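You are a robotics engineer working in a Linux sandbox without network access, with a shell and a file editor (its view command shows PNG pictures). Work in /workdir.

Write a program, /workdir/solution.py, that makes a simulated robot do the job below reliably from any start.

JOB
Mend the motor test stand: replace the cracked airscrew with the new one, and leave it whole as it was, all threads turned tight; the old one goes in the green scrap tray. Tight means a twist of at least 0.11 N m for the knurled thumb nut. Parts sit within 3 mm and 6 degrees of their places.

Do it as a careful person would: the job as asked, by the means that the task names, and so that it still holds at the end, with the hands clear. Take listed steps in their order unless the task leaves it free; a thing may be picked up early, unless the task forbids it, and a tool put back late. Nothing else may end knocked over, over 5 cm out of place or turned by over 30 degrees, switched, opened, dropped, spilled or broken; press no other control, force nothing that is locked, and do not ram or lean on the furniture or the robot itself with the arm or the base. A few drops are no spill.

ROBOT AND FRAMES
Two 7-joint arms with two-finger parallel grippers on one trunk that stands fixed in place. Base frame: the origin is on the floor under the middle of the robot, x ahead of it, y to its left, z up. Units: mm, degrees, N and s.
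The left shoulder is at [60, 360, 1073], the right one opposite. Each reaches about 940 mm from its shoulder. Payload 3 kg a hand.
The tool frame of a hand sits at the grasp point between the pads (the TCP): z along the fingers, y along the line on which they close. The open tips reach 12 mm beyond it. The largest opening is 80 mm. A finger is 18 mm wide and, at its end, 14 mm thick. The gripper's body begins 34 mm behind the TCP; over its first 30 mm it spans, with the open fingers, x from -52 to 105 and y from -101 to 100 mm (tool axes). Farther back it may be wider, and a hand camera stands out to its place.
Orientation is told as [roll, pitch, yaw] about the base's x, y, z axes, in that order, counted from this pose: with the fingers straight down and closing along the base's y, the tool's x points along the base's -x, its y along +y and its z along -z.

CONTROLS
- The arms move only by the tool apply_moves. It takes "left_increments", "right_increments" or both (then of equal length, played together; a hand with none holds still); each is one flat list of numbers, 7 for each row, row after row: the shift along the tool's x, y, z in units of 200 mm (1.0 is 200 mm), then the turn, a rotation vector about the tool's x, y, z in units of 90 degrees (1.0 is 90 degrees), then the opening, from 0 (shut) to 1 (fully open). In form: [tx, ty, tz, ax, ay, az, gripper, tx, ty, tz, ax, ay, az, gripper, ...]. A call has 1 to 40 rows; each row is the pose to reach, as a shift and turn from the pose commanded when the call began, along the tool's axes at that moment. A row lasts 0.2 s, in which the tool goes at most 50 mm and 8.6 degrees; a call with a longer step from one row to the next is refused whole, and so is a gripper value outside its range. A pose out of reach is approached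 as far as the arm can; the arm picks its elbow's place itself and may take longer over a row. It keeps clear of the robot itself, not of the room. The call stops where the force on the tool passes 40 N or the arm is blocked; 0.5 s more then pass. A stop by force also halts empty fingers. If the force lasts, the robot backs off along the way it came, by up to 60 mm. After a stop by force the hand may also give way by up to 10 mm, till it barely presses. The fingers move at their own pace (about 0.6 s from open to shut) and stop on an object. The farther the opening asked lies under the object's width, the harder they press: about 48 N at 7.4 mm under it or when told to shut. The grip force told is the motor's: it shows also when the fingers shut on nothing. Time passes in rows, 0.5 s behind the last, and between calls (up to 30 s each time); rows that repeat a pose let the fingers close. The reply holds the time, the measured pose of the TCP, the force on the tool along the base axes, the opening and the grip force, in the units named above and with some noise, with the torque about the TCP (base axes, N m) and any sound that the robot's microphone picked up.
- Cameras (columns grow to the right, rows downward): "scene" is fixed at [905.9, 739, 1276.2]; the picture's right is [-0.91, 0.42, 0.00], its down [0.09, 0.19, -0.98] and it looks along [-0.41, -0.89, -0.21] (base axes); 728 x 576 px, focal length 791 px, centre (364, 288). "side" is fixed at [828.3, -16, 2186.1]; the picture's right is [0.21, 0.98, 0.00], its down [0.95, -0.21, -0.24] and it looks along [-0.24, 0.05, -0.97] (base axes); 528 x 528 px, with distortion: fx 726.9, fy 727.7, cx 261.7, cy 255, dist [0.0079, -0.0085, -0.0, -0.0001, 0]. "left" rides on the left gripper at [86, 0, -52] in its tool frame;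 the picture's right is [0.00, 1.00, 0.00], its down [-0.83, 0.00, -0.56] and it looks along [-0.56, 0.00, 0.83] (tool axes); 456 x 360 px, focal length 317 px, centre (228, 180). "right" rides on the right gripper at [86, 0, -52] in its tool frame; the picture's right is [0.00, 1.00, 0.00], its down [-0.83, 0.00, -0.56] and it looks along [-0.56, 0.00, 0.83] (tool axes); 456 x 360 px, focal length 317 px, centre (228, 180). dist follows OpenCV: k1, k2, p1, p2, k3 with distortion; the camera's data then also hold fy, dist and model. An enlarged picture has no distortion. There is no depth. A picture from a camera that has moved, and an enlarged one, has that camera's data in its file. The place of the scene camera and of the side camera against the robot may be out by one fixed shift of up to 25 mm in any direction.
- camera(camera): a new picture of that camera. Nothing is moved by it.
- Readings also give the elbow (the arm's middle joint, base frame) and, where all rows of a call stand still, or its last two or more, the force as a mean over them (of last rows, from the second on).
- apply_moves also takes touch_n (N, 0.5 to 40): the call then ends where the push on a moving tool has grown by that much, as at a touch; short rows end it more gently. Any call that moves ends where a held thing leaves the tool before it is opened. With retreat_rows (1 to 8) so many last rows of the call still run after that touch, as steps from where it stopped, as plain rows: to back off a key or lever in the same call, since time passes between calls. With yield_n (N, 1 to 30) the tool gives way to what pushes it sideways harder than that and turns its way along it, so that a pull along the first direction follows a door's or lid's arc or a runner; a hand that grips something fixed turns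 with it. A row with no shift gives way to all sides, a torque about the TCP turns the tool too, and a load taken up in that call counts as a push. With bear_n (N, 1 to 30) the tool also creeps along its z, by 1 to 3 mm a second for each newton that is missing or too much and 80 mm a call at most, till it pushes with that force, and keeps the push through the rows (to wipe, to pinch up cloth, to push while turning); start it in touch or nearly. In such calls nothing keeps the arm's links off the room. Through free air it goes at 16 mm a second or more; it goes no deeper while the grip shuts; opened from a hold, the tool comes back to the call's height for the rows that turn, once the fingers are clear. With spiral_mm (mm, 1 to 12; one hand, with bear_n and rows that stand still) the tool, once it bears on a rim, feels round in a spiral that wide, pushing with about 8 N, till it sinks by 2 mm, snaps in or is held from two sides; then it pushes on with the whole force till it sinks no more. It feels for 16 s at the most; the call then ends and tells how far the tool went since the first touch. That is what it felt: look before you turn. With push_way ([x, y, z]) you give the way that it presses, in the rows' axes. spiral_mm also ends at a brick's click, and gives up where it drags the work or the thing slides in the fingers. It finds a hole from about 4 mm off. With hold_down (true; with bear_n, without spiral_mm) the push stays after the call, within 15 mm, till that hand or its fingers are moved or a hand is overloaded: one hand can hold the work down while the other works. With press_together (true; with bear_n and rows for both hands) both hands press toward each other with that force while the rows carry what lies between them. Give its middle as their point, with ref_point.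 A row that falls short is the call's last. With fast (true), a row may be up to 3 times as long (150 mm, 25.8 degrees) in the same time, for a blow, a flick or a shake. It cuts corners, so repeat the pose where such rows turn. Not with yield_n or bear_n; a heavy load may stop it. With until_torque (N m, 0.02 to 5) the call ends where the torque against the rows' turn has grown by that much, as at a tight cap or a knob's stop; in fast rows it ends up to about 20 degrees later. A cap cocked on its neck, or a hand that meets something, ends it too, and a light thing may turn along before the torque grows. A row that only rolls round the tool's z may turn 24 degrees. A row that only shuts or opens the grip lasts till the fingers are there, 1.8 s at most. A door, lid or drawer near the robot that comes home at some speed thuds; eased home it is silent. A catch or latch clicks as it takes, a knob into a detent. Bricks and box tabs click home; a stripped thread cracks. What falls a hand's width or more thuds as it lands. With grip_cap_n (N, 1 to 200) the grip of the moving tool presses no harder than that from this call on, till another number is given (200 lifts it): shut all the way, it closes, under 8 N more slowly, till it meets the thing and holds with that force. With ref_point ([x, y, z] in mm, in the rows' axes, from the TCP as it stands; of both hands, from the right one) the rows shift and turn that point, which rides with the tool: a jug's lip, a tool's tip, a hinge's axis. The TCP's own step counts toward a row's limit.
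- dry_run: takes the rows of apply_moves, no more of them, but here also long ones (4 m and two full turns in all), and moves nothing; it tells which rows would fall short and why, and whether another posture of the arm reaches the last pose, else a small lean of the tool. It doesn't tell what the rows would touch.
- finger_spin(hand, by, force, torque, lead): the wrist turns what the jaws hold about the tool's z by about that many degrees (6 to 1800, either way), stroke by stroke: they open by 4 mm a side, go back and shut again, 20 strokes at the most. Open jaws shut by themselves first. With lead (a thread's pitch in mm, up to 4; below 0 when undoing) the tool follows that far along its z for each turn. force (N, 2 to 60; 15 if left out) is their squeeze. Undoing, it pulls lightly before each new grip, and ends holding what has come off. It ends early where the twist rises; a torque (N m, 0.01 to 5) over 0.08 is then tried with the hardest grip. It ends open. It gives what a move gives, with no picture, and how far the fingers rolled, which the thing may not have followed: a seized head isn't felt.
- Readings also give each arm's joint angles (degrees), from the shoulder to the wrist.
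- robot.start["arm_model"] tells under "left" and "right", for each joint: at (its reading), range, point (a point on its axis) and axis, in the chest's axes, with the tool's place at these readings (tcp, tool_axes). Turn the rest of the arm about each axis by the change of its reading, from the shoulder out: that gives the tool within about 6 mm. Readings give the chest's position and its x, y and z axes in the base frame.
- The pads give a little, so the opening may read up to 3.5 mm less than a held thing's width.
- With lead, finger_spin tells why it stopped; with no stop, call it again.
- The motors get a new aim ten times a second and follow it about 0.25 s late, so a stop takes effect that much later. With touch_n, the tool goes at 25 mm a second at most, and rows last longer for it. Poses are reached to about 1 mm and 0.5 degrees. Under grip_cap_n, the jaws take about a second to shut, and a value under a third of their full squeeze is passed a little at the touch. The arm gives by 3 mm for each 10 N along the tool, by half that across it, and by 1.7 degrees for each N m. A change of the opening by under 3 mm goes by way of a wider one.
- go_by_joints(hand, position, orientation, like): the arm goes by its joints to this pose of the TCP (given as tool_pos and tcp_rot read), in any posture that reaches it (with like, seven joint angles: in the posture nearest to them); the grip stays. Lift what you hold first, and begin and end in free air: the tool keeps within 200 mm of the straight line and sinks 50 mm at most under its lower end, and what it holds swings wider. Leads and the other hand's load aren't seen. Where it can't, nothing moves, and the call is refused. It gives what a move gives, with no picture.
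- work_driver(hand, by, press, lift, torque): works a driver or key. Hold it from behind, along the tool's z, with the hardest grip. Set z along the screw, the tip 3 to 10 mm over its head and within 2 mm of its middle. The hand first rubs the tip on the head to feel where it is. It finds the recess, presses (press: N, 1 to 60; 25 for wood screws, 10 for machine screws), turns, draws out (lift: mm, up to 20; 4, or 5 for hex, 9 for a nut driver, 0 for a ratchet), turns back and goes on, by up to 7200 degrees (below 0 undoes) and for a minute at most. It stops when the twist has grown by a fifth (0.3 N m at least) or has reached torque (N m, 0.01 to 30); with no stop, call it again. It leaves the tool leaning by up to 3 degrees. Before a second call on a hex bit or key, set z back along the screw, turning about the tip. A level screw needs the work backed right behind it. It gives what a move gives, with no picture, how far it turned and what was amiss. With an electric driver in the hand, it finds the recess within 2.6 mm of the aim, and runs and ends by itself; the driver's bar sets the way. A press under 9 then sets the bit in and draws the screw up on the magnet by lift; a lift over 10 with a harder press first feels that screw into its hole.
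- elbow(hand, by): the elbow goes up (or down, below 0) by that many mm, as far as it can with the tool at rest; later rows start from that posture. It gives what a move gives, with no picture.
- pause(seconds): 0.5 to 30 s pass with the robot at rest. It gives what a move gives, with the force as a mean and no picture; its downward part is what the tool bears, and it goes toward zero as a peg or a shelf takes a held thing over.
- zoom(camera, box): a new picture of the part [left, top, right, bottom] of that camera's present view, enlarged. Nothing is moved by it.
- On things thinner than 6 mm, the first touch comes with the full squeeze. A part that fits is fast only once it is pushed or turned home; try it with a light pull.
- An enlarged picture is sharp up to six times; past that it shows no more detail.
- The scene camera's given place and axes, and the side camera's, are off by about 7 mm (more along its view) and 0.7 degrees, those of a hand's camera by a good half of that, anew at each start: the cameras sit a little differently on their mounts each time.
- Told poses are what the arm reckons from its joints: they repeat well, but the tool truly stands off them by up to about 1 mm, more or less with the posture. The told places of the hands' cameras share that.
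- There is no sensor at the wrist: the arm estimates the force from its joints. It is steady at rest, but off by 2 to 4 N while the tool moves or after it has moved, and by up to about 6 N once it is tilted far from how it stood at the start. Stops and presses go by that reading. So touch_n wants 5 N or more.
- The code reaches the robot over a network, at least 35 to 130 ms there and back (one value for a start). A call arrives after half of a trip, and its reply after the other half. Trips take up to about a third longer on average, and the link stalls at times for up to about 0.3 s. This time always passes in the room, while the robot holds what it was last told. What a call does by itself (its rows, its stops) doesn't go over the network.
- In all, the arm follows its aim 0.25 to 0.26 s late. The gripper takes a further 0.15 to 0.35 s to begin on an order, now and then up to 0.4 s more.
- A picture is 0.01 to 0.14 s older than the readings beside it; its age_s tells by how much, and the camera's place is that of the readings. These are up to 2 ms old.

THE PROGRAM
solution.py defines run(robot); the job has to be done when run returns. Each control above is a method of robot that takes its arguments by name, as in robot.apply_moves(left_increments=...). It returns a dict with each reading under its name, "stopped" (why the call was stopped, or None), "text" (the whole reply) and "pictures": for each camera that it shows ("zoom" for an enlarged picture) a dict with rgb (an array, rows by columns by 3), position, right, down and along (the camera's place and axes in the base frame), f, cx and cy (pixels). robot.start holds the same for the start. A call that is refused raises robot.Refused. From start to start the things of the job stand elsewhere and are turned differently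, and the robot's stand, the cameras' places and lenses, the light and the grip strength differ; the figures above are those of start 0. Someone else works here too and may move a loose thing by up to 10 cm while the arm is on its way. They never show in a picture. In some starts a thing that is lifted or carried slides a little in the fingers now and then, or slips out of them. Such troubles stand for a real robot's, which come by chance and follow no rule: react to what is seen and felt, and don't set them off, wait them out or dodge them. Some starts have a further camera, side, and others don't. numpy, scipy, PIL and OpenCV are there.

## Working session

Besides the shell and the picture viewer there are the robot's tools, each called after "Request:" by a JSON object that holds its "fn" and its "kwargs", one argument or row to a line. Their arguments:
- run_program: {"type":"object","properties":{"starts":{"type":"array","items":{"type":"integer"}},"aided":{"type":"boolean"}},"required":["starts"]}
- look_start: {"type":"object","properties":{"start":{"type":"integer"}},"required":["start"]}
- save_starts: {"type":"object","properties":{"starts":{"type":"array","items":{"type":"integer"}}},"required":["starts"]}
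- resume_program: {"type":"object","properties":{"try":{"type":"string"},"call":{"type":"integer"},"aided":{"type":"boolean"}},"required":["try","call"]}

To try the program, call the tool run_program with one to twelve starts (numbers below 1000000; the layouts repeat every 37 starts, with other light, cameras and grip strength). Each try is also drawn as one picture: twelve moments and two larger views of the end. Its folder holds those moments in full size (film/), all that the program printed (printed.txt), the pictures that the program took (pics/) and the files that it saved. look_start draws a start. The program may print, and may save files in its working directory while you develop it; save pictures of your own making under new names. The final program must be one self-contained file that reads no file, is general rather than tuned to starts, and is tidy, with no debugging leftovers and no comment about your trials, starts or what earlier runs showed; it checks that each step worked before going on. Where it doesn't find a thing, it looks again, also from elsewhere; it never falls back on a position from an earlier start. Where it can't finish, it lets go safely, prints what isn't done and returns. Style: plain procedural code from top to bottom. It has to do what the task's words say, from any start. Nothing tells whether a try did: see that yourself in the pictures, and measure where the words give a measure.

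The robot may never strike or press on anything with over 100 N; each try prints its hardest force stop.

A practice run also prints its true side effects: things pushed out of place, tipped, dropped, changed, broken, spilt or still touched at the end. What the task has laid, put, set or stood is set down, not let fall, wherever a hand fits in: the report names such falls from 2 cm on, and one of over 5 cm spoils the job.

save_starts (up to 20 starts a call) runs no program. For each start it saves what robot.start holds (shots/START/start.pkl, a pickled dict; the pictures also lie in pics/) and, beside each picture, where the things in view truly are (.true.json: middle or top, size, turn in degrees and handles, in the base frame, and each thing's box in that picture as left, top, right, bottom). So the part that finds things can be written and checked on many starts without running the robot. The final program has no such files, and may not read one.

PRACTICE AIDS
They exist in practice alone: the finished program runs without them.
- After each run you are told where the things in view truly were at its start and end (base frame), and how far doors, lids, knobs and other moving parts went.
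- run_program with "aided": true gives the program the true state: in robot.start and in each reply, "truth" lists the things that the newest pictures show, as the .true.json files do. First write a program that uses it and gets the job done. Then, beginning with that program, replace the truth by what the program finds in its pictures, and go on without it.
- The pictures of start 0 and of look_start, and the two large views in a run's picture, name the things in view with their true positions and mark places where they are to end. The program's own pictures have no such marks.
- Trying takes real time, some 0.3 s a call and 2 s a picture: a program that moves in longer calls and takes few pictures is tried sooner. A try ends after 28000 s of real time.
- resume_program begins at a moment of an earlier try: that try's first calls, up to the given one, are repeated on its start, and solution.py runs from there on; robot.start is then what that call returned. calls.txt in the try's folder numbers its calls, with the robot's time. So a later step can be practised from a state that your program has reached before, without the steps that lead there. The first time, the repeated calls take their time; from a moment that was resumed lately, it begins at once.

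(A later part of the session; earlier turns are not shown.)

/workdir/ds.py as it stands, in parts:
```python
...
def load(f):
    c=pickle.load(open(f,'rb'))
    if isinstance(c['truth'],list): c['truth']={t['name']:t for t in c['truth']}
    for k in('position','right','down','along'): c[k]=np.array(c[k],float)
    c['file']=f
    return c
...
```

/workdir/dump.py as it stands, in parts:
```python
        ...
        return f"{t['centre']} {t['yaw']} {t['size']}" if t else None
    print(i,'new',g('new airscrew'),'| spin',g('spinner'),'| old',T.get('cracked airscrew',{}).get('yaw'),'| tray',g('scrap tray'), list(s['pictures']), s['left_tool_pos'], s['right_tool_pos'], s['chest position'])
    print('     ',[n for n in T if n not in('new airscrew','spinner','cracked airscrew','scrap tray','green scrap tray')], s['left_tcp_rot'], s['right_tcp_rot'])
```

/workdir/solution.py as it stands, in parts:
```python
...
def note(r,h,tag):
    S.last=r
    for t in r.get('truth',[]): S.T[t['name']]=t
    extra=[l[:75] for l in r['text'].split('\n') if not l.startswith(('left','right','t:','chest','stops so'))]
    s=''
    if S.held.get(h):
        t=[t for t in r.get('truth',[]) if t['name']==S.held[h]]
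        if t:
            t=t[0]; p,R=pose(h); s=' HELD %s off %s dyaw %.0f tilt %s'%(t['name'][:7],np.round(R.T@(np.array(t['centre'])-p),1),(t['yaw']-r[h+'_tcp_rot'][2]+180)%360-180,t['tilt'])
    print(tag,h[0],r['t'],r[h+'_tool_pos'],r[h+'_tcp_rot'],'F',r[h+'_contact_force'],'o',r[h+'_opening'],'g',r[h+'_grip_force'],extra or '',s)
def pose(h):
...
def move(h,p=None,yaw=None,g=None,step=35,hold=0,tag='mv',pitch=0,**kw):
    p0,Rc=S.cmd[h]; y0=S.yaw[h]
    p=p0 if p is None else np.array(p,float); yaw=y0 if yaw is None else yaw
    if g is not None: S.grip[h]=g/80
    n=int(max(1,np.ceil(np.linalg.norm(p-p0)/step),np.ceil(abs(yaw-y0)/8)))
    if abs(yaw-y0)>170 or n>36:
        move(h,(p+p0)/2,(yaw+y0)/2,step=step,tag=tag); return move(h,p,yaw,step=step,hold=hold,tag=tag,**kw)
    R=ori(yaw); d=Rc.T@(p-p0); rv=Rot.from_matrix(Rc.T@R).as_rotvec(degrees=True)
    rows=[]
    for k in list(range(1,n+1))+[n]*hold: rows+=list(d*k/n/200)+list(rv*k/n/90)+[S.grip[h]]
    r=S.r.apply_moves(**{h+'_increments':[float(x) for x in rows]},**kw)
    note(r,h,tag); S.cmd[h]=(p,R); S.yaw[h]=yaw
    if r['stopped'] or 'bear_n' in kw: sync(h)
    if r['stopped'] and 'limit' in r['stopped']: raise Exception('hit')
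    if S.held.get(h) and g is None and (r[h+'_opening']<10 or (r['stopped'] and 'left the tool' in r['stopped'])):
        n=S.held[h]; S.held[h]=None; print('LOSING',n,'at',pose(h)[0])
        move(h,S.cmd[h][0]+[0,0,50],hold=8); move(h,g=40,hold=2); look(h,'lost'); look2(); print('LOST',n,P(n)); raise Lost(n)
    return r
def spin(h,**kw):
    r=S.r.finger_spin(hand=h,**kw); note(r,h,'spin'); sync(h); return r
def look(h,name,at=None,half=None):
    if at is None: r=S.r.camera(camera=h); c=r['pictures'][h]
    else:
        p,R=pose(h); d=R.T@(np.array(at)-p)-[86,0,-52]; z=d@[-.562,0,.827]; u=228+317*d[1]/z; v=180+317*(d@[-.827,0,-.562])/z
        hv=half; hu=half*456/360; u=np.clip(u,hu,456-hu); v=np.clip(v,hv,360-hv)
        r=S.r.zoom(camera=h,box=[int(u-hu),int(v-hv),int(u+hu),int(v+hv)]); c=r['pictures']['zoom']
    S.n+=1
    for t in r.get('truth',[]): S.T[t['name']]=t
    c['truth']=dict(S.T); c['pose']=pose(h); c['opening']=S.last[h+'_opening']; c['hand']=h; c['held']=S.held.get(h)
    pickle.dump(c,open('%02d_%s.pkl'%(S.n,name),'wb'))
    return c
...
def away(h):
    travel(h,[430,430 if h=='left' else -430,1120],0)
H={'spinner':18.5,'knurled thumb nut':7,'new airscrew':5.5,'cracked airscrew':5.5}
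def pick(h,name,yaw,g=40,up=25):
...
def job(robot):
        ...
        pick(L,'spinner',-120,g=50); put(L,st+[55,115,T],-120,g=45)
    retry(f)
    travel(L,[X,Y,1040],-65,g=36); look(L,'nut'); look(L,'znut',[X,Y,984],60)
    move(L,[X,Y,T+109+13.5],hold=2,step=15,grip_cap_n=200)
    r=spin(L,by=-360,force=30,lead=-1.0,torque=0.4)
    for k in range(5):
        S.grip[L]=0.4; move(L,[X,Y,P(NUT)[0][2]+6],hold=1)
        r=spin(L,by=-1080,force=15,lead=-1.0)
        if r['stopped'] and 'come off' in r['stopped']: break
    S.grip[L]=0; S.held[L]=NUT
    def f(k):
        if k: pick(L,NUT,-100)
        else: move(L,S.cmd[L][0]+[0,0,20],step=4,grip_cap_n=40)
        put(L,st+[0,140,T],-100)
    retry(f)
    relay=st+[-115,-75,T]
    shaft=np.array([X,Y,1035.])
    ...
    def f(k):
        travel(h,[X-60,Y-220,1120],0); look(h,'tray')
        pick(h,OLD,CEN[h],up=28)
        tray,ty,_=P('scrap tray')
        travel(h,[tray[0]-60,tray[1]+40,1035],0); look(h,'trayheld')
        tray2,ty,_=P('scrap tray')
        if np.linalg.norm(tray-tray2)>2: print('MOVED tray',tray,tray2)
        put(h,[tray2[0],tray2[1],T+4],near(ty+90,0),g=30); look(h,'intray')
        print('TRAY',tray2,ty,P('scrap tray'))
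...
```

View /workdir/v/a.png

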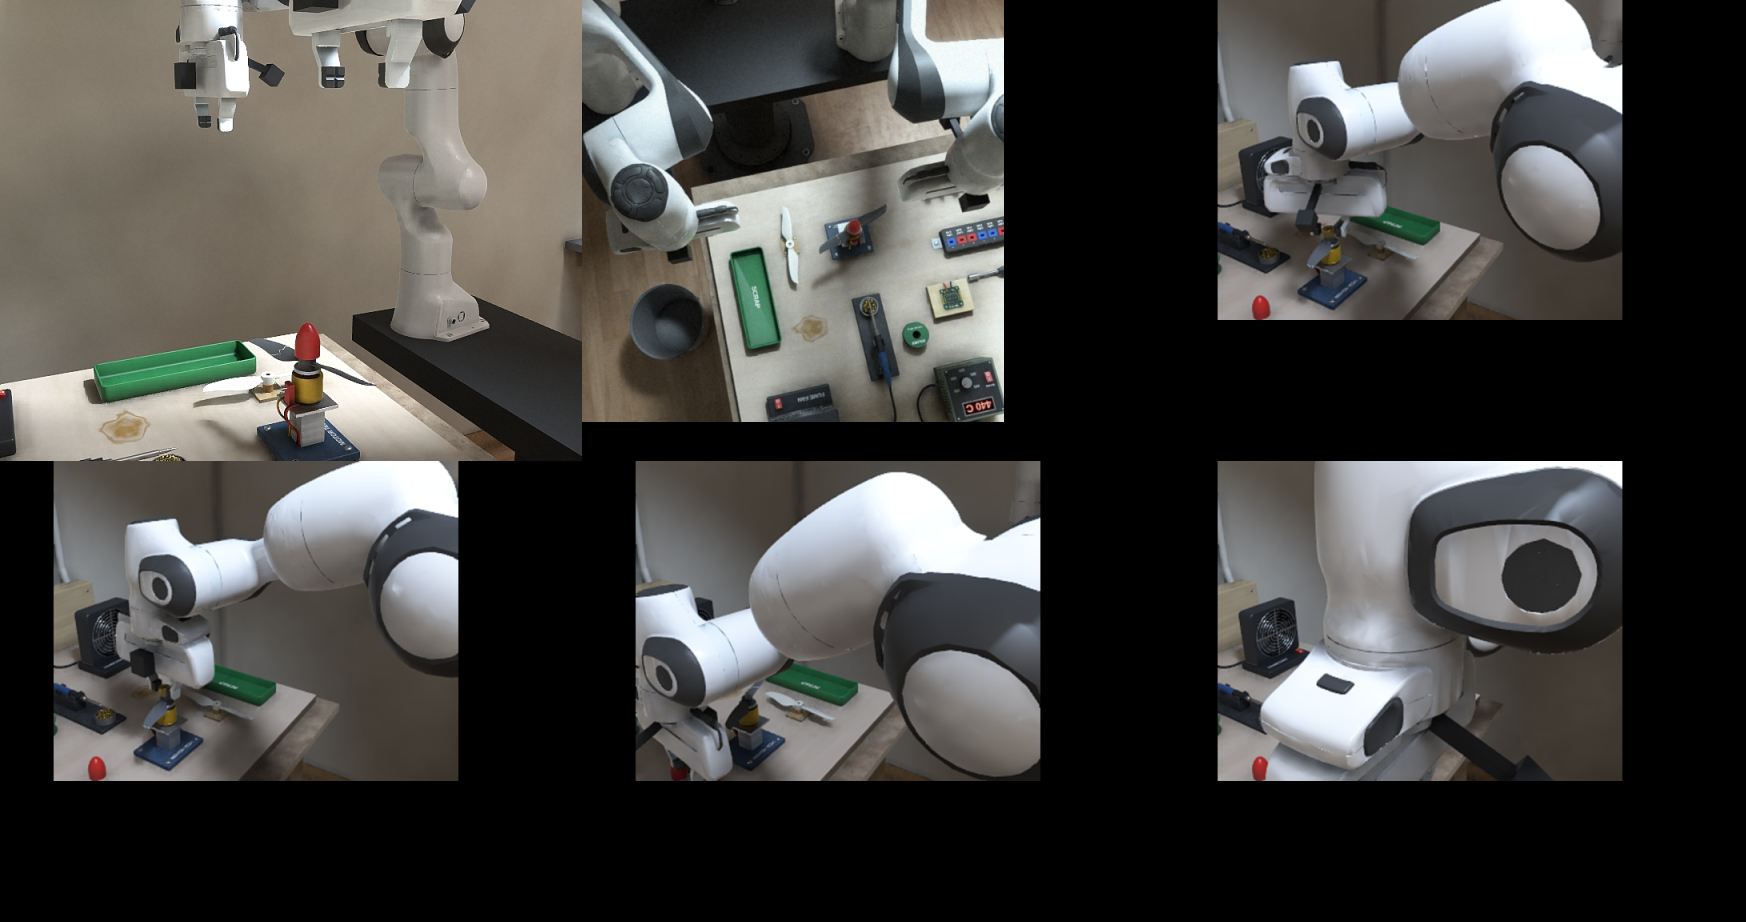

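```bash
cd /workdir; cat > prog.py <<'E'
"""Mend the motor test stand: change the cracked airscrew for the new one.

The spinner and the thumb nut come off and are stood on the bench, the old airscrew goes into the
scrap tray, and the new airscrew, the nut and the spinner go on.  Things are found by laying their
outlines over the edges in the hand cameras' pictures.  Units are mm, degrees and N; the position
of a part is the middle of its underside.
"""
import itertools
from types import SimpleNamespace

import cv2
import numpy as np
from scipy import ndimage
from scipy.spatial.transform import Rotation

UP = np.array([0.0, 0.0, 1.0])

# The robot
HANDS = ('left', 'right')
SIDE = {'left': 1, 'right': -1}
MID_YAW = {'left': -65, 'right': 80}    # the wrist turns YAW_RANGE either way from here
YAW_RANGE = 150
REACH = 705                             # shoulder to wrist, a little short of a straight arm
CAMERA_PLACE = np.array([86.0, 0.0, -52.0])
CAMERA_AXES = np.array([[0, 1, 0], [-0.8271, 0, -0.5621], [-0.5621, 0, 0.8271]])
HAND_BODY = np.array([(x, y, -34) for x in (-32, 0, 32) for y in range(-100, 101, 20)]
                     + [(x, y, -34) for x in (-52, 55, 80, 105) for y in (-20, 20)], float)
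GRIP_HEIGHT = 13.5                      # of the TCP over the underside of a held part
HOVER = 65                              # of the TCP over a part for a close look

# The parts: profiles as (radius, height), the edge of one blade, and heights over the bench
SPINNER = [(14.1, 0), (14.05, 14), (13.35, 18), (12.4, 22), (10.8, 26), (8.7, 30), (6.4, 33), (3.9, 35.5), (0.3, 37)]
NUT = [(9.85, 1), (9.85, 14)]
BLADE = [(10, 5.7, 3.9), (15, 6.3, 3.8), (21, 9.5, 2.8), (28, 11.9, 2), (38, 10.9, 1.8), (50, 7.5, 2.7),
         (65, 3.4, 4.1), (80, 1.2, 4.8), (88.5, 0, 6.7), (85.6, -6.5, 7.5), (81.3, -10.5, 7.7), (76, -12.6, 7.8),
         (65, -13.2, 8.3), (50, -12.6, 9.2), (35, -10.9, 9.5), (22, -9.1, 8.8), (11, -6.8, 7.1)]
TRAY_RIM = np.array([(107.5, 37.5, 25), (-107.5, 37.5, 25), (-107.5, -37.5, 25), (107.5, -37.5, 25), (107.5, 37.5, 25)])
TRAY_FLOOR, AIRSCREW_SEAT, NUT_SEAT, SPINNER_SEAT, SHAFT_TOP = 4, 98, 109, 111, 119
THREAD_PITCH = 1.0
TIGHT = 0.2                             # N m, with a margin over the 0.11 that is asked for

job = SimpleNamespace()


class Failed(Exception):
    """A step cannot be finished."""


class Slipped(Exception):
    """The held part has left the fingers."""


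# ---------------------------------------------------------------- geometry and outlines

def turned(yaw, pitch=0, roll=0):
    return Rotation.from_euler('xyz', [roll, pitch, yaw], degrees=True).as_matrix()


def tool_rotation(yaw, pitch=0, roll=0):
    return turned(yaw, pitch, roll) @ np.diag([-1.0, 1.0, -1.0])


def yaw_of(rot):
    return np.degrees(np.arctan2(rot[1, 0], rot[0, 0]))


def nearest(angle, to, period):
    """The angle, shifted by whole periods to lie nearest to another."""
    return (angle - to + period / 2) % period - period / 2 + to


def unit(vector):
    return vector / np.linalg.norm(vector)


def apart(a, b):
    """Level distance between two points."""
    return np.linalg.norm((a - b)[..., :2], axis=-1)


def at_height(pos, height):
    return np.array([pos[0], pos[1], height])


def plan_grid(middle, half, cell):
    steps = np.arange(-half, half + cell / 2, cell)
    return middle + np.stack([*np.meshgrid(steps, steps), np.zeros((len(steps), len(steps)))], -1)


def ring(radius, height, count=48):
    angle = np.linspace(0, 2 * np.pi, count + 1)
    return np.stack([radius * np.cos(angle), radius * np.sin(angle), np.full(count + 1, height)], 1)


def strokes(points, length):
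    """A polyline cut into pieces of about that length."""
    points = np.asarray(points, float)
    way = np.append(0, np.cumsum(np.linalg.norm(np.diff(points, axis=0), axis=1)))
    marks = np.linspace(0, way[-1], max(2, int(way[-1] / length) + 1))
    cuts = np.stack([np.interp(marks, way, column) for column in points.T], 1)
    return np.stack([cuts[:-1], cuts[1:]], 1)


def silhouette(profile, eye):
    """The contour of a convex turned body as seen from eye."""
    cloud = np.concatenate([ring(radius, height) for radius, height in profile])
    local = (cloud - eye) @ np.linalg.svd((cloud.mean(0) - eye)[None])[2].T
    hull = cv2.convexHull((1000 * local[:, 1:] / local[:, :1]).astype(np.float32), returnPoints=False)[:, 0]
    return strokes(cloud[np.append(hull, hull[0])], 1)


def spinner_outline(eye):
    return silhouette(SPINNER, eye)


def nut_outline(eye):
    face = 14 if eye[2] > 7 else 1
    return np.concatenate([silhouette(NUT, eye), strokes(ring(9.85, face), 1), strokes(ring(3.1, face), 0.5)])


def airscrew_outline(eye):
    blade, face = strokes(BLADE, 3), 11 if eye[2] > 5 else 0
    return np.concatenate([blade, blade * [-1, -1, 1], strokes(ring(9, face), 2), strokes(ring(3.2, face), 1.5)])


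def tray_outline(eye):
    return np.concatenate([strokes(TRAY_RIM, 6), strokes(TRAY_RIM - np.sign(TRAY_RIM) * [3.5, 3.5, 0], 6)])


def finger_outline(opening):
    """The edges of both fingers that face the hand's camera, in the tool frame."""
    edges = [[(9, 0.5, 10.4), (9, 14.3, 10.4)], [(9, 9.2, 10), (9, 9.2, -5)], [(9, 14.3, 10), (9, 14.3, -5)],
             [(9, 0, -4.9), (9, 8, -4.9)], [(9, 8.5, -5), (1, 8.5, -5)], [(9, 15.5, -5), (9, 18.3, -9.5)]]
    finger = np.concatenate([strokes(edge, 1) for edge in edges]) + [0, opening / 2, 0]
    return np.concatenate([finger, finger * [1, -1, 1]])


# ---------------------------------------------------------------- pictures

def edge_map(image):
    """Edges of even strength whatever their contrast, as the cosine and sine of twice their normal's angle."""
    gx, gy = cv2.Sobel(image, cv2.CV_32F, 1, 0), cv2.Sobel(image, cv2.CV_32F, 0, 1)
    power = (gx * gx + gy * gy).sum(2)
    scale = cv2.dilate(power, np.ones((5, 5))) + 3 * np.median(power) + 4
    return np.dstack([(gx * gx - gy * gy).sum(2) / scale, (2 * gx * gy).sum(2) / scale])


def edge_codes(ends):
    """What edge_map holds along strokes with these ends."""
    step = ends[:, 1] - ends[:, 0]
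    angle = 2 * np.arctan2(step[:, 0], -step[:, 1])
    return np.stack([np.cos(angle), np.sin(angle)], 1).astype(np.float32)


def take_view(hand):
    picture = job.robot.camera(camera=hand)['pictures'][hand]
    pos, rot = pose(hand)
    rgb = cv2.GaussianBlur(np.asarray(picture['rgb'], np.float32), (0, 0), 1)
    return SimpleNamespace(rgb=rgb, edges=edge_map(rgb), eye=pos + rot @ job.arms[hand].camera, axes=CAMERA_AXES @ rot.T,
                           f=picture['f'], centre=np.array([picture['cx'], picture['cy']]) - 0.5)


def project(view, points):
    local = (points - view.eye) @ view.axes.T
    return view.centre + view.f * local[..., :2] / np.maximum(local[..., 2:], 1)


def ray(view, pixel):
    return unit(np.append((np.asarray(pixel) - view.centre) / view.f, 1) @ view.axes)


def on_level(view, way, height):
    """Where a ray from the camera comes down to that height."""
    return view.eye + way * (height - view.eye[2]) / min(way[2], -0.05)


def sample(image, pixels):
    """The image at these pixels, zero outside it."""
    rows = pixels.reshape(-1, pixels.shape[-2], 2).astype(np.float32)
    return cv2.remap(image, rows, None, cv2.INTER_LINEAR).reshape(pixels.shape[:-1] + image.shape[2:])


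def shift(way):
    return np.append(way, [0, 0, 0])


def twist(way):
    return np.append([0, 0, 0], way)


def displaced(pos, rot, motion):
    return pos + motion[:3], Rotation.from_rotvec(np.radians(motion[3:])).as_matrix() @ rot


def fit(view, outline, pos, rot, freedoms):
    """Move an outline within its freedoms onto a picture's edges, coarse to fine: position, rotation, score."""
    freedoms, step = np.array(freedoms, float), 2.0
    while True:
        lines = outline((view.eye - pos) @ rot)
        ends = project(view, pos + lines @ rot.T)
        inside = ((ends > 0) & (ends < view.rgb.shape[1::-1])).all((1, 2))
        if inside.mean() < 0.3:
            return pos, rot, 0.0
        middles, ends = lines[inside].mean(1), ends[inside]
        pixels = ends.mean(1)
        nudged = [displaced(pos, rot, motion / 10) for motion in freedoms]
        flows = 10 * np.array([project(view, p + middles @ r.T) - pixels for p, r in nudged])
        spans = np.sqrt((flows ** 2).sum(2).mean(1))
        while np.prod(2 * np.ceil(spans / step) + 1) > 12000:
            step *= 1.25
        counts = np.ceil(spans / step - 0.2).clip(1).astype(int)
        grid = np.array(list(itertools.product(*[np.linspace(-1, 1, 2 * n + 1) for n in counts])), np.float32)
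        edges = view.edges if step < 1.5 else cv2.GaussianBlur(view.edges, (0, 0), step / 2)
        found = sample(edges, pixels.astype(np.float32) + np.tensordot(grid, flows.astype(np.float32), 1))
        scores = found.reshape(len(grid), -1) @ edge_codes(ends).ravel() / len(ends)
        pos, rot = displaced(pos, rot, grid[scores.argmax()] @ freedoms)
        if step < 0.3:
            return pos, rot, float(scores.max())
        freedoms *= np.minimum(0.7, 1.5 / counts)[:, None]
        step /= 2


def fit_part(view, part, pos, rot, across, deep):
    """Fit a level part, free by so much across the bench and along the line of sight."""
    freedoms = [shift([across, 0, 0]), shift([0, across, 0])]
    if deep:
        freedoms.append(shift(deep * unit(pos - view.eye)))
    if part.length:
        freedoms.append(twist([0, 0, max(5, across)]))
    return fit(view, part.outline, pos, rot, freedoms)


def is_red(rgb):
    red, green, blue = np.moveaxis(rgb, -1, 0)
    return (red > 1.45 * np.maximum(green, blue) + 4) & (np.abs(green - blue) < 0.22 * red)


def is_brass(rgb):
    tint = np.median((rgb + 1) / (rgb.mean(2, keepdims=True) + 1), (0, 1))
    red, green, blue = np.moveaxis(rgb / tint, -1, 0)
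    return (blue < 0.72 * green - 1) & (green > 0.68 * red) & (green < 1.05 * red)


def is_green(rgb):
    red, green, blue = np.moveaxis(rgb, -1, 0)
    return (green > 1.4 * red + 2) & (green > 1.1 * blue)


def colour_share(view, part, pos, rot):
    """How much of what a round part would cover in the picture has that part's colour."""
    pixels = project(view, pos + part.outline((view.eye - pos) @ rot)[:, 0] @ rot.T)
    middle = pixels.mean(0)
    inner = np.stack([middle + share * (pixels - middle) for share in (0.4, 0.6, 0.8)])
    return sample(part.colour(view.rgb).astype(np.float32), inner).mean()


def patches(view, part):
    """For each patch of a round part's colour: its direction, and how far off the part would be to look so big."""
    mask = cv2.morphologyEx(part.colour(view.rgb).astype(np.uint8), cv2.MORPH_OPEN, np.ones((3, 3)))
    _, _, stats, middles = cv2.connectedComponentsWithStats(ndimage.binary_fill_holes(mask).astype(np.uint8))
    face = 2.6 * part.radius ** 2 + 0.5 * part.radius * part.height
    return [(ray(view, middle), view.f * np.sqrt(face / area))
            for middle, area in zip(middles[1:], stats[1:, cv2.CC_STAT_AREA]) if area > 40]


def round_guesses(view, part):
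    """Where a nut or spinner may be: on the bench behind a patch of its colour, or on the shaft."""
    guesses = [(stand_point(part.seat + 3), np.eye(3))]
    for way, distance in patches(view, part):
        middle = on_level(view, way, job.bench + part.height / 2)
        if 0.6 < distance / np.linalg.norm(middle - view.eye) < 1.8:
            guesses.append((at_height(middle, job.bench), np.eye(3)))
    return guesses


def airscrew_guesses(view, part):
    """The best matches of an airscrew's outline in the picture, laid flat just over the bench."""
    cell, half, yaws = 1.5, 62, np.arange(0, 180, 3)
    grid = plan_grid(on_level(view, view.axes[2], job.bench + 15), 300, cell)
    pixels = project(view, grid)
    seen = cv2.erode(sample(np.ones(view.rgb.shape[:2], np.float32), pixels), np.ones((5, 5))) > 0.99
    edges = cv2.GaussianBlur(edge_map(sample(view.rgb, pixels)) * seen[..., None], (0, 0), 1.3).astype(np.float32)
    edges = cv2.copyMakeBorder(edges, half, half, half, half, cv2.BORDER_CONSTANT)
    matches = []
    for yaw in yaws:
        ends = (airscrew_outline(100 * UP) @ turned(yaw).T)[..., :2] / cell + half
        columns, rows = ends.mean(1).round().astype(int).T
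        pattern = np.zeros((2 * half + 1, 2 * half + 1, 2), np.float32)
        pattern[rows, columns] = edge_codes(ends)
        matches.append(cv2.matchTemplate(edges, pattern, cv2.TM_CCORR))
    best, which = np.max(matches, 0), np.argmax(matches, 0)
    guesses = [(stand_point(part.seat + 5), turned(job.blade_yaw))]
    for _ in range(8):
        row, column = np.unravel_index(best.argmax(), best.shape)
        guesses.append((grid[row, column] - 6 * UP, turned(yaws[which[row, column]])))
        cv2.circle(best, (int(column), int(row)), 12, 0, -1)
    return guesses


def tray_guesses(view, tray):
    """Green areas of the tray's size."""
    cell = 3
    grid = plan_grid(on_level(view, view.axes[2], job.bench + tray.height), 360, cell)
    green = sample(is_green(view.rgb).astype(np.uint8), project(view, grid))
    green = cv2.morphologyEx(green, cv2.MORPH_CLOSE, np.ones((13, 13)))
    guesses = []
    for contour in cv2.findContours(green, cv2.RETR_EXTERNAL, cv2.CHAIN_APPROX_SIMPLE)[0]:
        middle, (first, second), yaw = cv2.minAreaRect(contour)
        if 195 < cell * max(first, second) < 260 and 60 < cell * min(first, second) < 110:
            pos = grid[0, 0] + [cell * middle[0], cell * middle[1], -tray.height]
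            guesses.append((pos, turned(yaw if first > second else yaw + 90)))
    return guesses


def spot(view, part):
    """Look for a part all over a picture, and note where it is."""
    elsewhere = part.decoys + [other.pos for other in job.things
                               if other is not part and other.outline is part.outline and other.known]
    best = part.least_score
    for pos, rot in part.guesses(view, part):
        across, deep = (10, 0) if part is job.tray else (6, 25)
        pos, rot, score = fit_part(view, part, pos, rot, across, deep)
        if (score > best and all(np.linalg.norm(pos - other) > 15 for other in elsewhere)
                and (part.length or colour_share(view, part, pos, rot) > 0.5)):
            best, part.pos, part.rot = score, pos, rot
    part.known = best > part.least_score
    return part.known


def confirm(view, part):
    """Measure a part closely where it is thought to be; False if it is not there."""
    pos, rot, score = fit_part(view, part, part.pos, part.rot, 6, 10)
    if score < part.least_score or not (part.length or colour_share(view, part, pos, rot) > 0.5):
        return False
    for level in (job.bench, job.bench + part.seat):
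        if abs(pos[2] - level) < 3:
            pos = on_level(view, unit(pos + part.height / 2 * UP - view.eye), level + part.height / 2)
            pos = at_height(pos, level)
    part.pos, part.rot = pos, rot
    return True


def bare_bench(view):
    """The plain, evenly coloured area of a picture that surrounds the stand."""
    logs = np.log(cv2.GaussianBlur(view.rgb, (0, 0), 1) + 20)
    detail = np.abs(logs - cv2.GaussianBlur(logs, (0, 0), 3)).max(2)
    labels = ndimage.label(cv2.erode((detail < 0.022).astype(np.uint8), np.ones((5, 5))))[0]
    around = project(view, job.stand.pos + np.concatenate([ring(radius, 0) for radius in (80, 100, 120, 140)]))
    votes = np.bincount(ndimage.map_coordinates(labels, around.T[::-1], order=0), minlength=2)
    area = labels == 1 + votes[1:].argmax()
    hue = logs - logs.mean(2, keepdims=True)
    area &= np.abs(hue - np.median(hue[area], 0)).max(2) < 0.09
    return cv2.dilate(area.astype(np.uint8), np.ones((7, 7)))


# ---------------------------------------------------------------- moving

def pose(hand):
    roll, pitch, yaw = job.reply[hand + '_tcp_rot']
    return np.array(job.reply[hand + '_tool_pos'], float), tool_rotation(yaw, pitch, roll)


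def tcp(hand):
    return pose(hand)[0]


def wrist_yaw(hand):
    return nearest(job.reply[hand + '_tcp_rot'][2], MID_YAW[hand], 360)


def stretch(hand, pos, rot):
    """How far the wrist is from the shoulder with the tool at this pose."""
    arm = pos - 207 * rot[:, 2] - (np.array(job.robot.start['chest position']) + [60, 360 * SIDE[hand], 0])
    along = arm @ rot[:, 2]
    return np.hypot(np.linalg.norm(arm - along * rot[:, 2]) - 88, along)


def in_reach(hand, pos, rot):
    """The position, drawn toward the shoulder as far as the arm needs."""
    inward = unit(np.array([60, 360 * SIDE[hand], pos[2]]) - pos)
    for distance in range(0, 400, 2):
        if stretch(hand, pos + distance * inward, rot) <= REACH:
            break
    return pos + distance * inward


def order(hand, control, **arguments):
    """Make one call to the robot; tell why it stopped, and raise Slipped if it lost what it held."""
    job.reply = getattr(job.robot, control)(**arguments)
    job.heard += job.reply['text']
    stop, arm = job.reply['stopped'] or '', job.arms[hand]
    if arm.held and 'left the tool' in stop:
        job.reply = job.robot.pause(seconds=1)
    if arm.held and job.reply[hand + '_opening'] < arm.held.width - 6:
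        part, arm.held = arm.held, None
        part.pos, part.known = at_height(tcp(hand), job.bench), False
        raise Slipped(part.name)
    return stop


def send_rows(hand, motions, **options):
    rows = [float(value) for motion in motions for value in (*motion, job.arms[hand].opening / 80)]
    return order(hand, 'apply_moves', **{hand + '_increments': rows}, **options)


def stay(hand, **options):
    return send_rows(hand, np.zeros((4, 6)), **options)


def set_fingers(hand, opening, **options):
    job.arms[hand].opening = opening
    stay(hand, **options)


def move(hand, pos, yaw=None, pitch=None, step=35, **options):
    """Go in a straight line, step mm a row; tell why the arm stopped, if it did."""
    arm = job.arms[hand]
    arm.yaw, arm.pitch = arm.yaw if yaw is None else yaw, arm.pitch if pitch is None else pitch
    while True:
        start, rot = pose(hand)
        angles = np.array([wrist_yaw(hand), job.reply[hand + '_tcp_rot'][1]])
        swing = [arm.yaw, arm.pitch] - angles
        count = int(max(np.linalg.norm(pos - start) / step, np.linalg.norm(swing) / 7.5)) + 1
        shares = np.arange(1, min(count, 20) + 1) / count
        motions = [np.append(share * (pos - start) @ rot / 200,
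                             Rotation.from_matrix(rot.T @ tool_rotation(*angles + share * swing)).as_rotvec(True) / 90)
                   for share in np.append(shares, shares[-1])]
        stop = send_rows(hand, motions, **options)
        if stop or count <= 20:
            return stop


def go(hand, pos, yaw=None, pitch=None, step=35, within=4):
    """Move through free air, and make sure of getting there."""
    for _ in range(3):
        stop = move(hand, pos, yaw, pitch, step)
        if stop and 'left the tool' not in stop:
            raise Failed(f'the {hand} arm was stopped: {stop}')
        if np.linalg.norm(tcp(hand) - pos) < within:
            return
    if np.linalg.norm(tcp(hand) - pos) > 4:
        raise Failed(f'the {hand} arm does not get to {pos.round()}')


def rise(hand):
    """Go straight up until the fingers and their load clear the stand."""
    pos, rot = pose(hand)
    if pos[2] < job.clear_height - 2:
        go(hand, in_reach(hand, at_height(pos, job.clear_height), rot), step=20)


def travel(hand, pos, yaw, pitch=0):
    """Go to a pose over the top of the stand, with the other hand out of the way."""
    for other in HANDS:
        if other != hand and not job.arms[other].resting:
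            rest(other)
    arm = job.arms[hand]
    arm.resting = False
    if apart(pos, tcp(hand)) > 12 or abs(yaw - arm.yaw) > 10 or pitch != arm.pitch:
        rise(hand)
        go(hand, in_reach(hand, at_height(pos, max(pos[2], job.clear_height)), tool_rotation(yaw, pitch)), yaw, pitch)
    if np.linalg.norm(pos - tcp(hand)) > 1.5 or yaw != arm.yaw:
        go(hand, pos, yaw, pitch, step=25)


def rest(hand):
    rise(hand)
    go(hand, np.array([430, 430 * SIDE[hand], job.clear_height + 70]), 0, 0)
    job.arms[hand].resting = True


def view_from_above(hand, target, yaw, height):
    """A picture with the target in its middle, as far as the arm reaches."""
    rot = tool_rotation(yaw)
    travel(hand, in_reach(hand, target + rot[:, 0] * (0.68 * (height + 52) - 86) + height * UP, rot), yaw)
    return take_view(hand)


# ---------------------------------------------------------------- choosing grips and places

def stand_point(height):
    return job.stand.pos + height * UP


def on_shaft(pos):
    return apart(pos, job.stand.pos) < 6 and pos[2] > job.bench + AIRSCREW_SEAT - 6


def collides(points, part, margin):
    """Which points lie in or under a known thing other than this part."""
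    hit = np.zeros(points.shape[:-1], bool)
    for thing in job.things + [job.stand]:
        if thing is not part and thing.known:
            along = np.clip((points - thing.pos) @ thing.rot[:, 0], -thing.length, thing.length)
            gap = apart(points, thing.pos + along[..., None] * thing.rot[:, 0]) - thing.radius
            hit |= (gap < margin) & (points[..., 2] < thing.pos[2] + thing.height + 2)
    return hit


def unseen(points):
    """Which points have not been seen to have bare bench behind them."""
    return ~np.any([sample(mask, project(view, points)) > 0 for view, mask in job.survey], 0)


def grip_point(pos, pitch):
    return pos + (GRIP_HEIGHT + abs(pitch) / 10) * UP


def grip_cost(hand, part, pos, yaw, pitch):
    """How awkward it is to hold a part at this place with this turn of the hand; infinite if it cannot be done."""
    point, rot = grip_point(pos, pitch), tool_rotation(yaw, pitch)
    if abs(yaw - MID_YAW[hand]) > YAW_RANGE or stretch(hand, pos + HOVER * UP, rot) > REACH:
        return np.inf
    cost = abs(yaw - MID_YAW[hand]) / 1000 + abs(pitch) / 50
    if on_shaft(pos):
        return cost
    body = point + HAND_BODY @ rot.T
    tips = np.array([(x, side * (part.width / 2 + y), 10) for x in (-9, 9) for y in (8, 23) for side in (-1, 1)])
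    tips = point + tips @ rot.T
    if collides(body, part, 8).any():
        return np.inf
    return cost + unseen(body).mean() + collides(body, part, 25).mean() + (unseen(tips) | collides(tips, part, 3)).mean()


def best_grip(hand, part, pos, rot, pitch):
    """The cost and the yaw of the handiest grip: along an airscrew's blades, or any way round."""
    yaws = [yaw_of(rot), yaw_of(rot) + 180] if part.length else MID_YAW[hand] + np.arange(0, 360, 15)
    yaws = [nearest(yaw, MID_YAW[hand], 360) for yaw in yaws]
    return min((grip_cost(hand, part, pos, yaw, pitch), yaw) for yaw in yaws)


def plan_carry(part, start, goal):
    """The hand, its lean and its yaws at both ends for taking a part from start to goal; None if no hand can."""
    best = SimpleNamespace(cost=np.inf)
    for hand, pitch in itertools.product(HANDS, [0] if on_shaft(goal[0]) else [0, 8, 14, 19, 24]):
        (first, pick_yaw), (second, put_yaw) = (best_grip(hand, part, *end, pitch) for end in (start, goal))
        cost = first + second + (0 if hand == job.main_hand else 0.5)
        if cost < best.cost:
            best = SimpleNamespace(cost=cost, hand=hand, pitch=pitch, pick_yaw=pick_yaw, put_yaw=put_yaw)
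    return best if best.cost < np.inf else None


def free_places(part):
    """Poses in which a part would lie on bare bench, the roomiest and nearest to the stand first."""
    spots = plan_grid(job.stand.pos, 210, 10).reshape(-1, 3)
    around = spots[:, None] + np.concatenate([ring(radius, 0, 16) for radius in (35, 50, 65)])
    cost = (unseen(around) | collides(around, part, 0)).mean(1) + apart(spots, job.stand.pos) / 400
    if not part.length:
        cost += np.maximum(0, 80 - SIDE[job.main_hand] * (spots[:, 1] - job.stand.pos[1])) / 150
    cover = np.concatenate([ring(radius, 0, 8) + [x, 0, 0] for radius in (8, part.radius + 6)
                            for x in np.unique(np.linspace(-part.length, part.length, 9))])
    places = []
    for yaw in range(0, 180, 15) if part.length else [0]:
        points = spots[:, None] + cover @ turned(yaw).T
        free = ~(unseen(points) | collides(points, part, 5)).any(1)
        places += [(price, pos, turned(yaw)) for price, pos in zip(cost[free], spots[free])]
    return [place[1:] for place in sorted(places, key=lambda place: place[0])]


def stopover(part, goal):
    """A free place that the part can be taken to, and from there on to the goal."""
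    for place in free_places(part)[:400]:
        if plan_carry(part, place, goal) and plan_carry(part, (part.pos, part.rot), place):
            return place
    raise Failed(f'there is no way to move the {part.name} by a free place on the bench')


# ---------------------------------------------------------------- finding

def calibrate_camera(hand):
    """Find where the camera sits on the hand from the fingers in its pictures."""
    arm, places = job.arms[hand], []
    for opening in (58, 44, 30, 51, 37, 64):
        set_fingers(hand, opening)
        view, (pos, rot) = take_view(hand), pose(hand)
        outline = finger_outline(job.reply[hand + '_opening'])
        seen, _, score = fit(view, lambda eye: outline, pos, rot, [shift(way) for way in view.axes * [[11], [11], [22]]])
        place = arm.camera + (pos - seen) @ rot
        agreeing = [other for other in places if np.linalg.norm(other - place) < 1]
        if agreeing and score > 0.3:
            arm.camera = np.mean(agreeing + [place], 0)
            return
        places.append(place)
    raise Failed(f'the {hand} camera does not show its fingers clearly')


def glimpse_spinner():
    """Look over the space ahead until the spinner shows; return its rough position."""
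    for hand, x, y in [('left', 520, 110), ('right', 520, -200), ('left', 520, 380), ('left', 660, 150)]:
        travel(hand, np.array([x, y, job.clear_height]), 0)
        if not job.arms[hand].calibrated:
            calibrate_camera(hand)
            job.arms[hand].calibrated = True
        view, best = take_view(hand), (0.45, None)
        for way, distance in patches(view, job.spinner):
            if 120 < distance < 600:
                guess = view.eye + distance * way - 17 * UP
                pos, rot, score = fit_part(view, job.spinner, guess, np.eye(3), 6, 0.25 * distance)
                if score > best[0] and colour_share(view, job.spinner, pos, rot) > 0.7:
                    best = (score, pos)
        if best[1] is not None:
            return best[1]
    raise Failed('the test stand is not to be seen')


def measure_stand():
    """Fix the motor's axis and the bench's height from views of the spinner from all round."""
    pos = glimpse_spinner()
    job.clear_height = pos[2] + job.spinner.height + 45
    job.main_hand = hand = min(HANDS, key=lambda h: stretch(h, pos, tool_rotation(0)) - 60 * SIDE[h])
    calibrate_once(hand)
    weights, pull, views = [], [], []
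    for turn, across, deep in [(90, 12, 25), (0, 6, 10), (-90, 6, 10), (45, 6, 10), (-45, 6, 10), (135, 6, 10)]:
        yaw = MID_YAW[hand] + turn
        travel(hand, in_reach(hand, at_height(pos, job.clear_height), tool_rotation(yaw)), yaw)
        view = take_view(hand)
        seen, _, score = fit_part(view, job.spinner, pos, np.eye(3), across, deep)
        if score > 0.45:
            pos, way = seen, unit(seen + 17 * UP - view.eye)
            job.clear_height = pos[2] + job.spinner.height + 34
            weights.append(np.eye(3) - 0.9 * np.outer(way, way))
            pull.append(weights[-1] @ seen)
            views.append(view)
        if len(views) == 3:
            job.spinner.pos = np.linalg.solve(sum(weights), sum(pull))
            job.bench = job.spinner.pos[2] - SPINNER_SEAT
            job.stand.pos = at_height(job.spinner.pos, job.bench)
            return views
    raise Failed('the spinner cannot be measured')


def calibrate_once(hand):
    if not job.arms[hand].calibrated:
        calibrate_camera(hand)
        job.arms[hand].calibrated = True


def survey():
    """Find the stand, the turn of its airscrew, the free bench around it, the new airscrew and the tray."""
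    views = measure_stand()
    seat = stand_point(AIRSCREW_SEAT)
    fits = [fit(view, airscrew_outline, seat, turned(yaw), [twist(16 * UP)])
            for view in views for yaw in range(0, 180, 30)]
    _, rot, score = max(fits, key=lambda result: result[2])
    if score < 0.25:
        raise Failed('the cracked airscrew is not to be seen on the stand')
    job.blade_yaw = yaw_of(rot)
    job.old.pos, job.old.rot, job.nut.pos = seat, rot, stand_point(NUT_SEAT)
    job.old.known = job.nut.known = job.spinner.known = job.stand.known = True
    job.new.pos = job.tray.pos = job.stand.pos
    for hand, y, yaw in [('left', 130, -100), ('left', 60, 0), ('right', -140, 0)]:
        view_from_above(hand, job.stand.pos + [0, y, 0], yaw, 280)
        calibrate_once(hand)
        views.append(take_view(hand))
    job.survey = [(view, bare_bench(view)) for view in views]
    for thing in (job.new, job.tray):
        spot(views[-1], thing)
        find(thing)


def find(part):
    """Unless its place is known, look for a part from several sides around where it last was."""
    if part.known:
        return
    centre = at_height(part.pos, job.bench)
    for offset in [(0, 0, 0), (0, -170, 0), (0, 170, 0), (150, 0, 0)]:
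        hand = min(HANDS, key=lambda h: stretch(h, centre + offset, tool_rotation(0)) + 60 * job.arms[h].resting)
        for yaw in (0, -110 * SIDE[hand], 70 * SIDE[hand], -200 * SIDE[hand]):
            if spot(view_from_above(hand, centre + offset, yaw, 220), part):
                return
    raise Failed(f'the {part.name} is not to be found')


# ---------------------------------------------------------------- picking up and setting down

def hover(hand, part, yaw, pitch=0):
    """Look at a part from just above; True if it lies where it was thought to be."""
    aim = part.pos
    travel(hand, aim + HOVER * UP, yaw, pitch)
    view = take_view(hand)
    if confirm(view, part):
        return np.linalg.norm(part.pos - aim) < 4
    part.decoys.append(aim)
    spot(view, part)
    return False


def reach_down(hand, part, point, yaw):
    """Lower the open fingers round a part; False if they meet something."""
    set_fingers(hand, part.width + (9 if collides(point[None], part, 0)[0] and not on_shaft(point) else 18))
    go(hand, point + 30 * UP, yaw, step=20, within=1)
    stop = move(hand, point, step=5, touch_n=10)
    return not stop or tcp(hand)[2] < point[2] + 2


def pick(part, plan):
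    """Grip a part and lift it off its seat; False if it has to be looked at again."""
    hand = plan.hand
    if not hover(hand, part, plan.pick_yaw, plan.pitch):
        return False
    yaw = nearest(yaw_of(part.rot), plan.pick_yaw, 180) if part.length else plan.pick_yaw
    if reach_down(hand, part, grip_point(part.pos, plan.pitch), yaw):
        set_fingers(hand, 0, grip_cap_n=40)
        if abs(job.reply[hand + '_opening'] - part.width) < 3:
            lift(hand, part)
            return True
        set_fingers(hand, part.width + 12)
    go(hand, part.pos + HOVER * UP, step=15)
    return False


def lift(hand, part):
    job.arms[hand].held, part.known, part.decoys = part, False, []
    move(hand, tcp(hand) + 26 * UP, step=5, grip_cap_n=40)
    if part is job.spinner:
        job.clear_height = job.bench + NUT_SEAT + job.nut.height + 28


def let_go(hand, opening):
    arm = job.arms[hand]
    part, arm.held = arm.held, None
    part.pos, part.known = tcp(hand) - grip_point(np.zeros(3), arm.pitch), True
    part.rot = turned(arm.yaw) if part.length else np.eye(3)
    set_fingers(hand, part.width + opening)
    go(hand, part.pos + HOVER * UP, step=15)


def held_airscrew(hand):
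    """Where the airscrew sits in the fingers: its offset from where it was gripped, and its turn."""
    arm = job.arms[hand]
    expected = tcp(hand) - grip_point(np.zeros(3), arm.pitch)
    rot = turned(wrist_yaw(hand))
    freedoms = [shift(4 * rot[:, 0]), shift(2 * rot[:, 1]), shift(6 * UP), twist(14 * UP)]
    pos, seen, score = fit(take_view(hand), airscrew_outline, expected, rot, freedoms)
    if score < 0.3:
        return np.zeros(3), 0
    return pos - expected, yaw_of(seen @ rot.T)


def set_down(hand, pos, yaw, opening=16):
    """Lower the held part until it bears at pos, and let go; False, still holding it, if it meets something else."""
    arm = job.arms[hand]
    point = grip_point(pos, arm.pitch)
    travel(hand, point + 36 * UP, yaw, arm.pitch)
    if arm.held.length:
        go(hand, point + 30 * UP, yaw - held_airscrew(hand)[1])
    stop = move(hand, point + 10 * UP, step=4, touch_n=6) or move(hand, point - 8 * UP, step=2, touch_n=5)
    if not stop or tcp(hand)[2] > point[2] + 9:
        go(hand, point + 40 * UP, step=10)
        return False
    part = arm.held
    let_go(hand, opening)
    part.pos = at_height(part.pos, pos[2])
    return True


def set_aside(hand, places):
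    """Stand the held part on the first of these places that the hand can serve and that proves free."""
    arm, tried = job.arms[hand], []
    for pos, rot in places:
        cost, yaw = best_grip(hand, arm.held, pos, rot, arm.pitch)
        if cost < np.inf and all(apart(pos, other) > 40 for other in tried) and len(tried) < 4:
            if set_down(hand, pos, yaw):
                return
            tried.append(pos)
    raise Failed(f'there is no room to set the {arm.held.name} down')


def fetch(part, goal):
    """Pick a part up so that it can go to the goal, passing it over by way of the bench where no hand reaches both."""
    for _ in range(12):
        find(part)
        plan = plan_carry(part, (part.pos, part.rot), goal)
        if plan:
            if pick(part, plan):
                return plan
            continue
        place = stopover(part, goal)
        plan = plan_carry(part, (part.pos, part.rot), place)
        if pick(part, plan):
            set_aside(plan.hand, [place] + free_places(part))
    raise Failed(f'the {part.name} cannot be picked up')


def slide_on(hand, part, yaw, force):
    """Lower the held part over the shaft and push it as far as it goes; False if it does not go on."""
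    seat = grip_point(stand_point(part.seat), 0)
    travel(hand, at_height(seat, job.clear_height), yaw)
    for _ in range(3):
        point = seat
        if part.length:
            go(hand, at_height(seat, job.clear_height), job.arms[hand].yaw - held_airscrew(hand)[1] - (job.arms[hand].yaw - yaw))
            point = seat - held_airscrew(hand)[0]
        go(hand, at_height(point, job.clear_height - 4), step=5, within=0.6)
        move(hand, point - 5 * UP, step=2, touch_n=6)
        for _ in range(2):
            stop = stay(hand, bear_n=force, spiral_mm=3.5)
            if 'sank' in stop and tcp(hand)[2] < point[2] + part.play:
                return True
        go(hand, at_height(tcp(hand), job.clear_height), step=5)
    return False


def turn_nut(hand, by, force, torque):
    """One run of finger strokes on the nut; tell why it stopped."""
    arm = job.arms[hand]
    arm.held = None
    stop = order(hand, 'finger_spin', **dict(by=by, force=force, torque=torque, lead=np.sign(by) * THREAD_PITCH))
    arm.yaw, arm.opening = wrist_yaw(hand), 0 if 'come off' in stop else job.nut.width + 14
    return stop


# ---------------------------------------------------------------- the steps

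def take_off_spinner():
    spinner = job.spinner
    find(spinner)
    if not on_shaft(spinner.pos):
        return True
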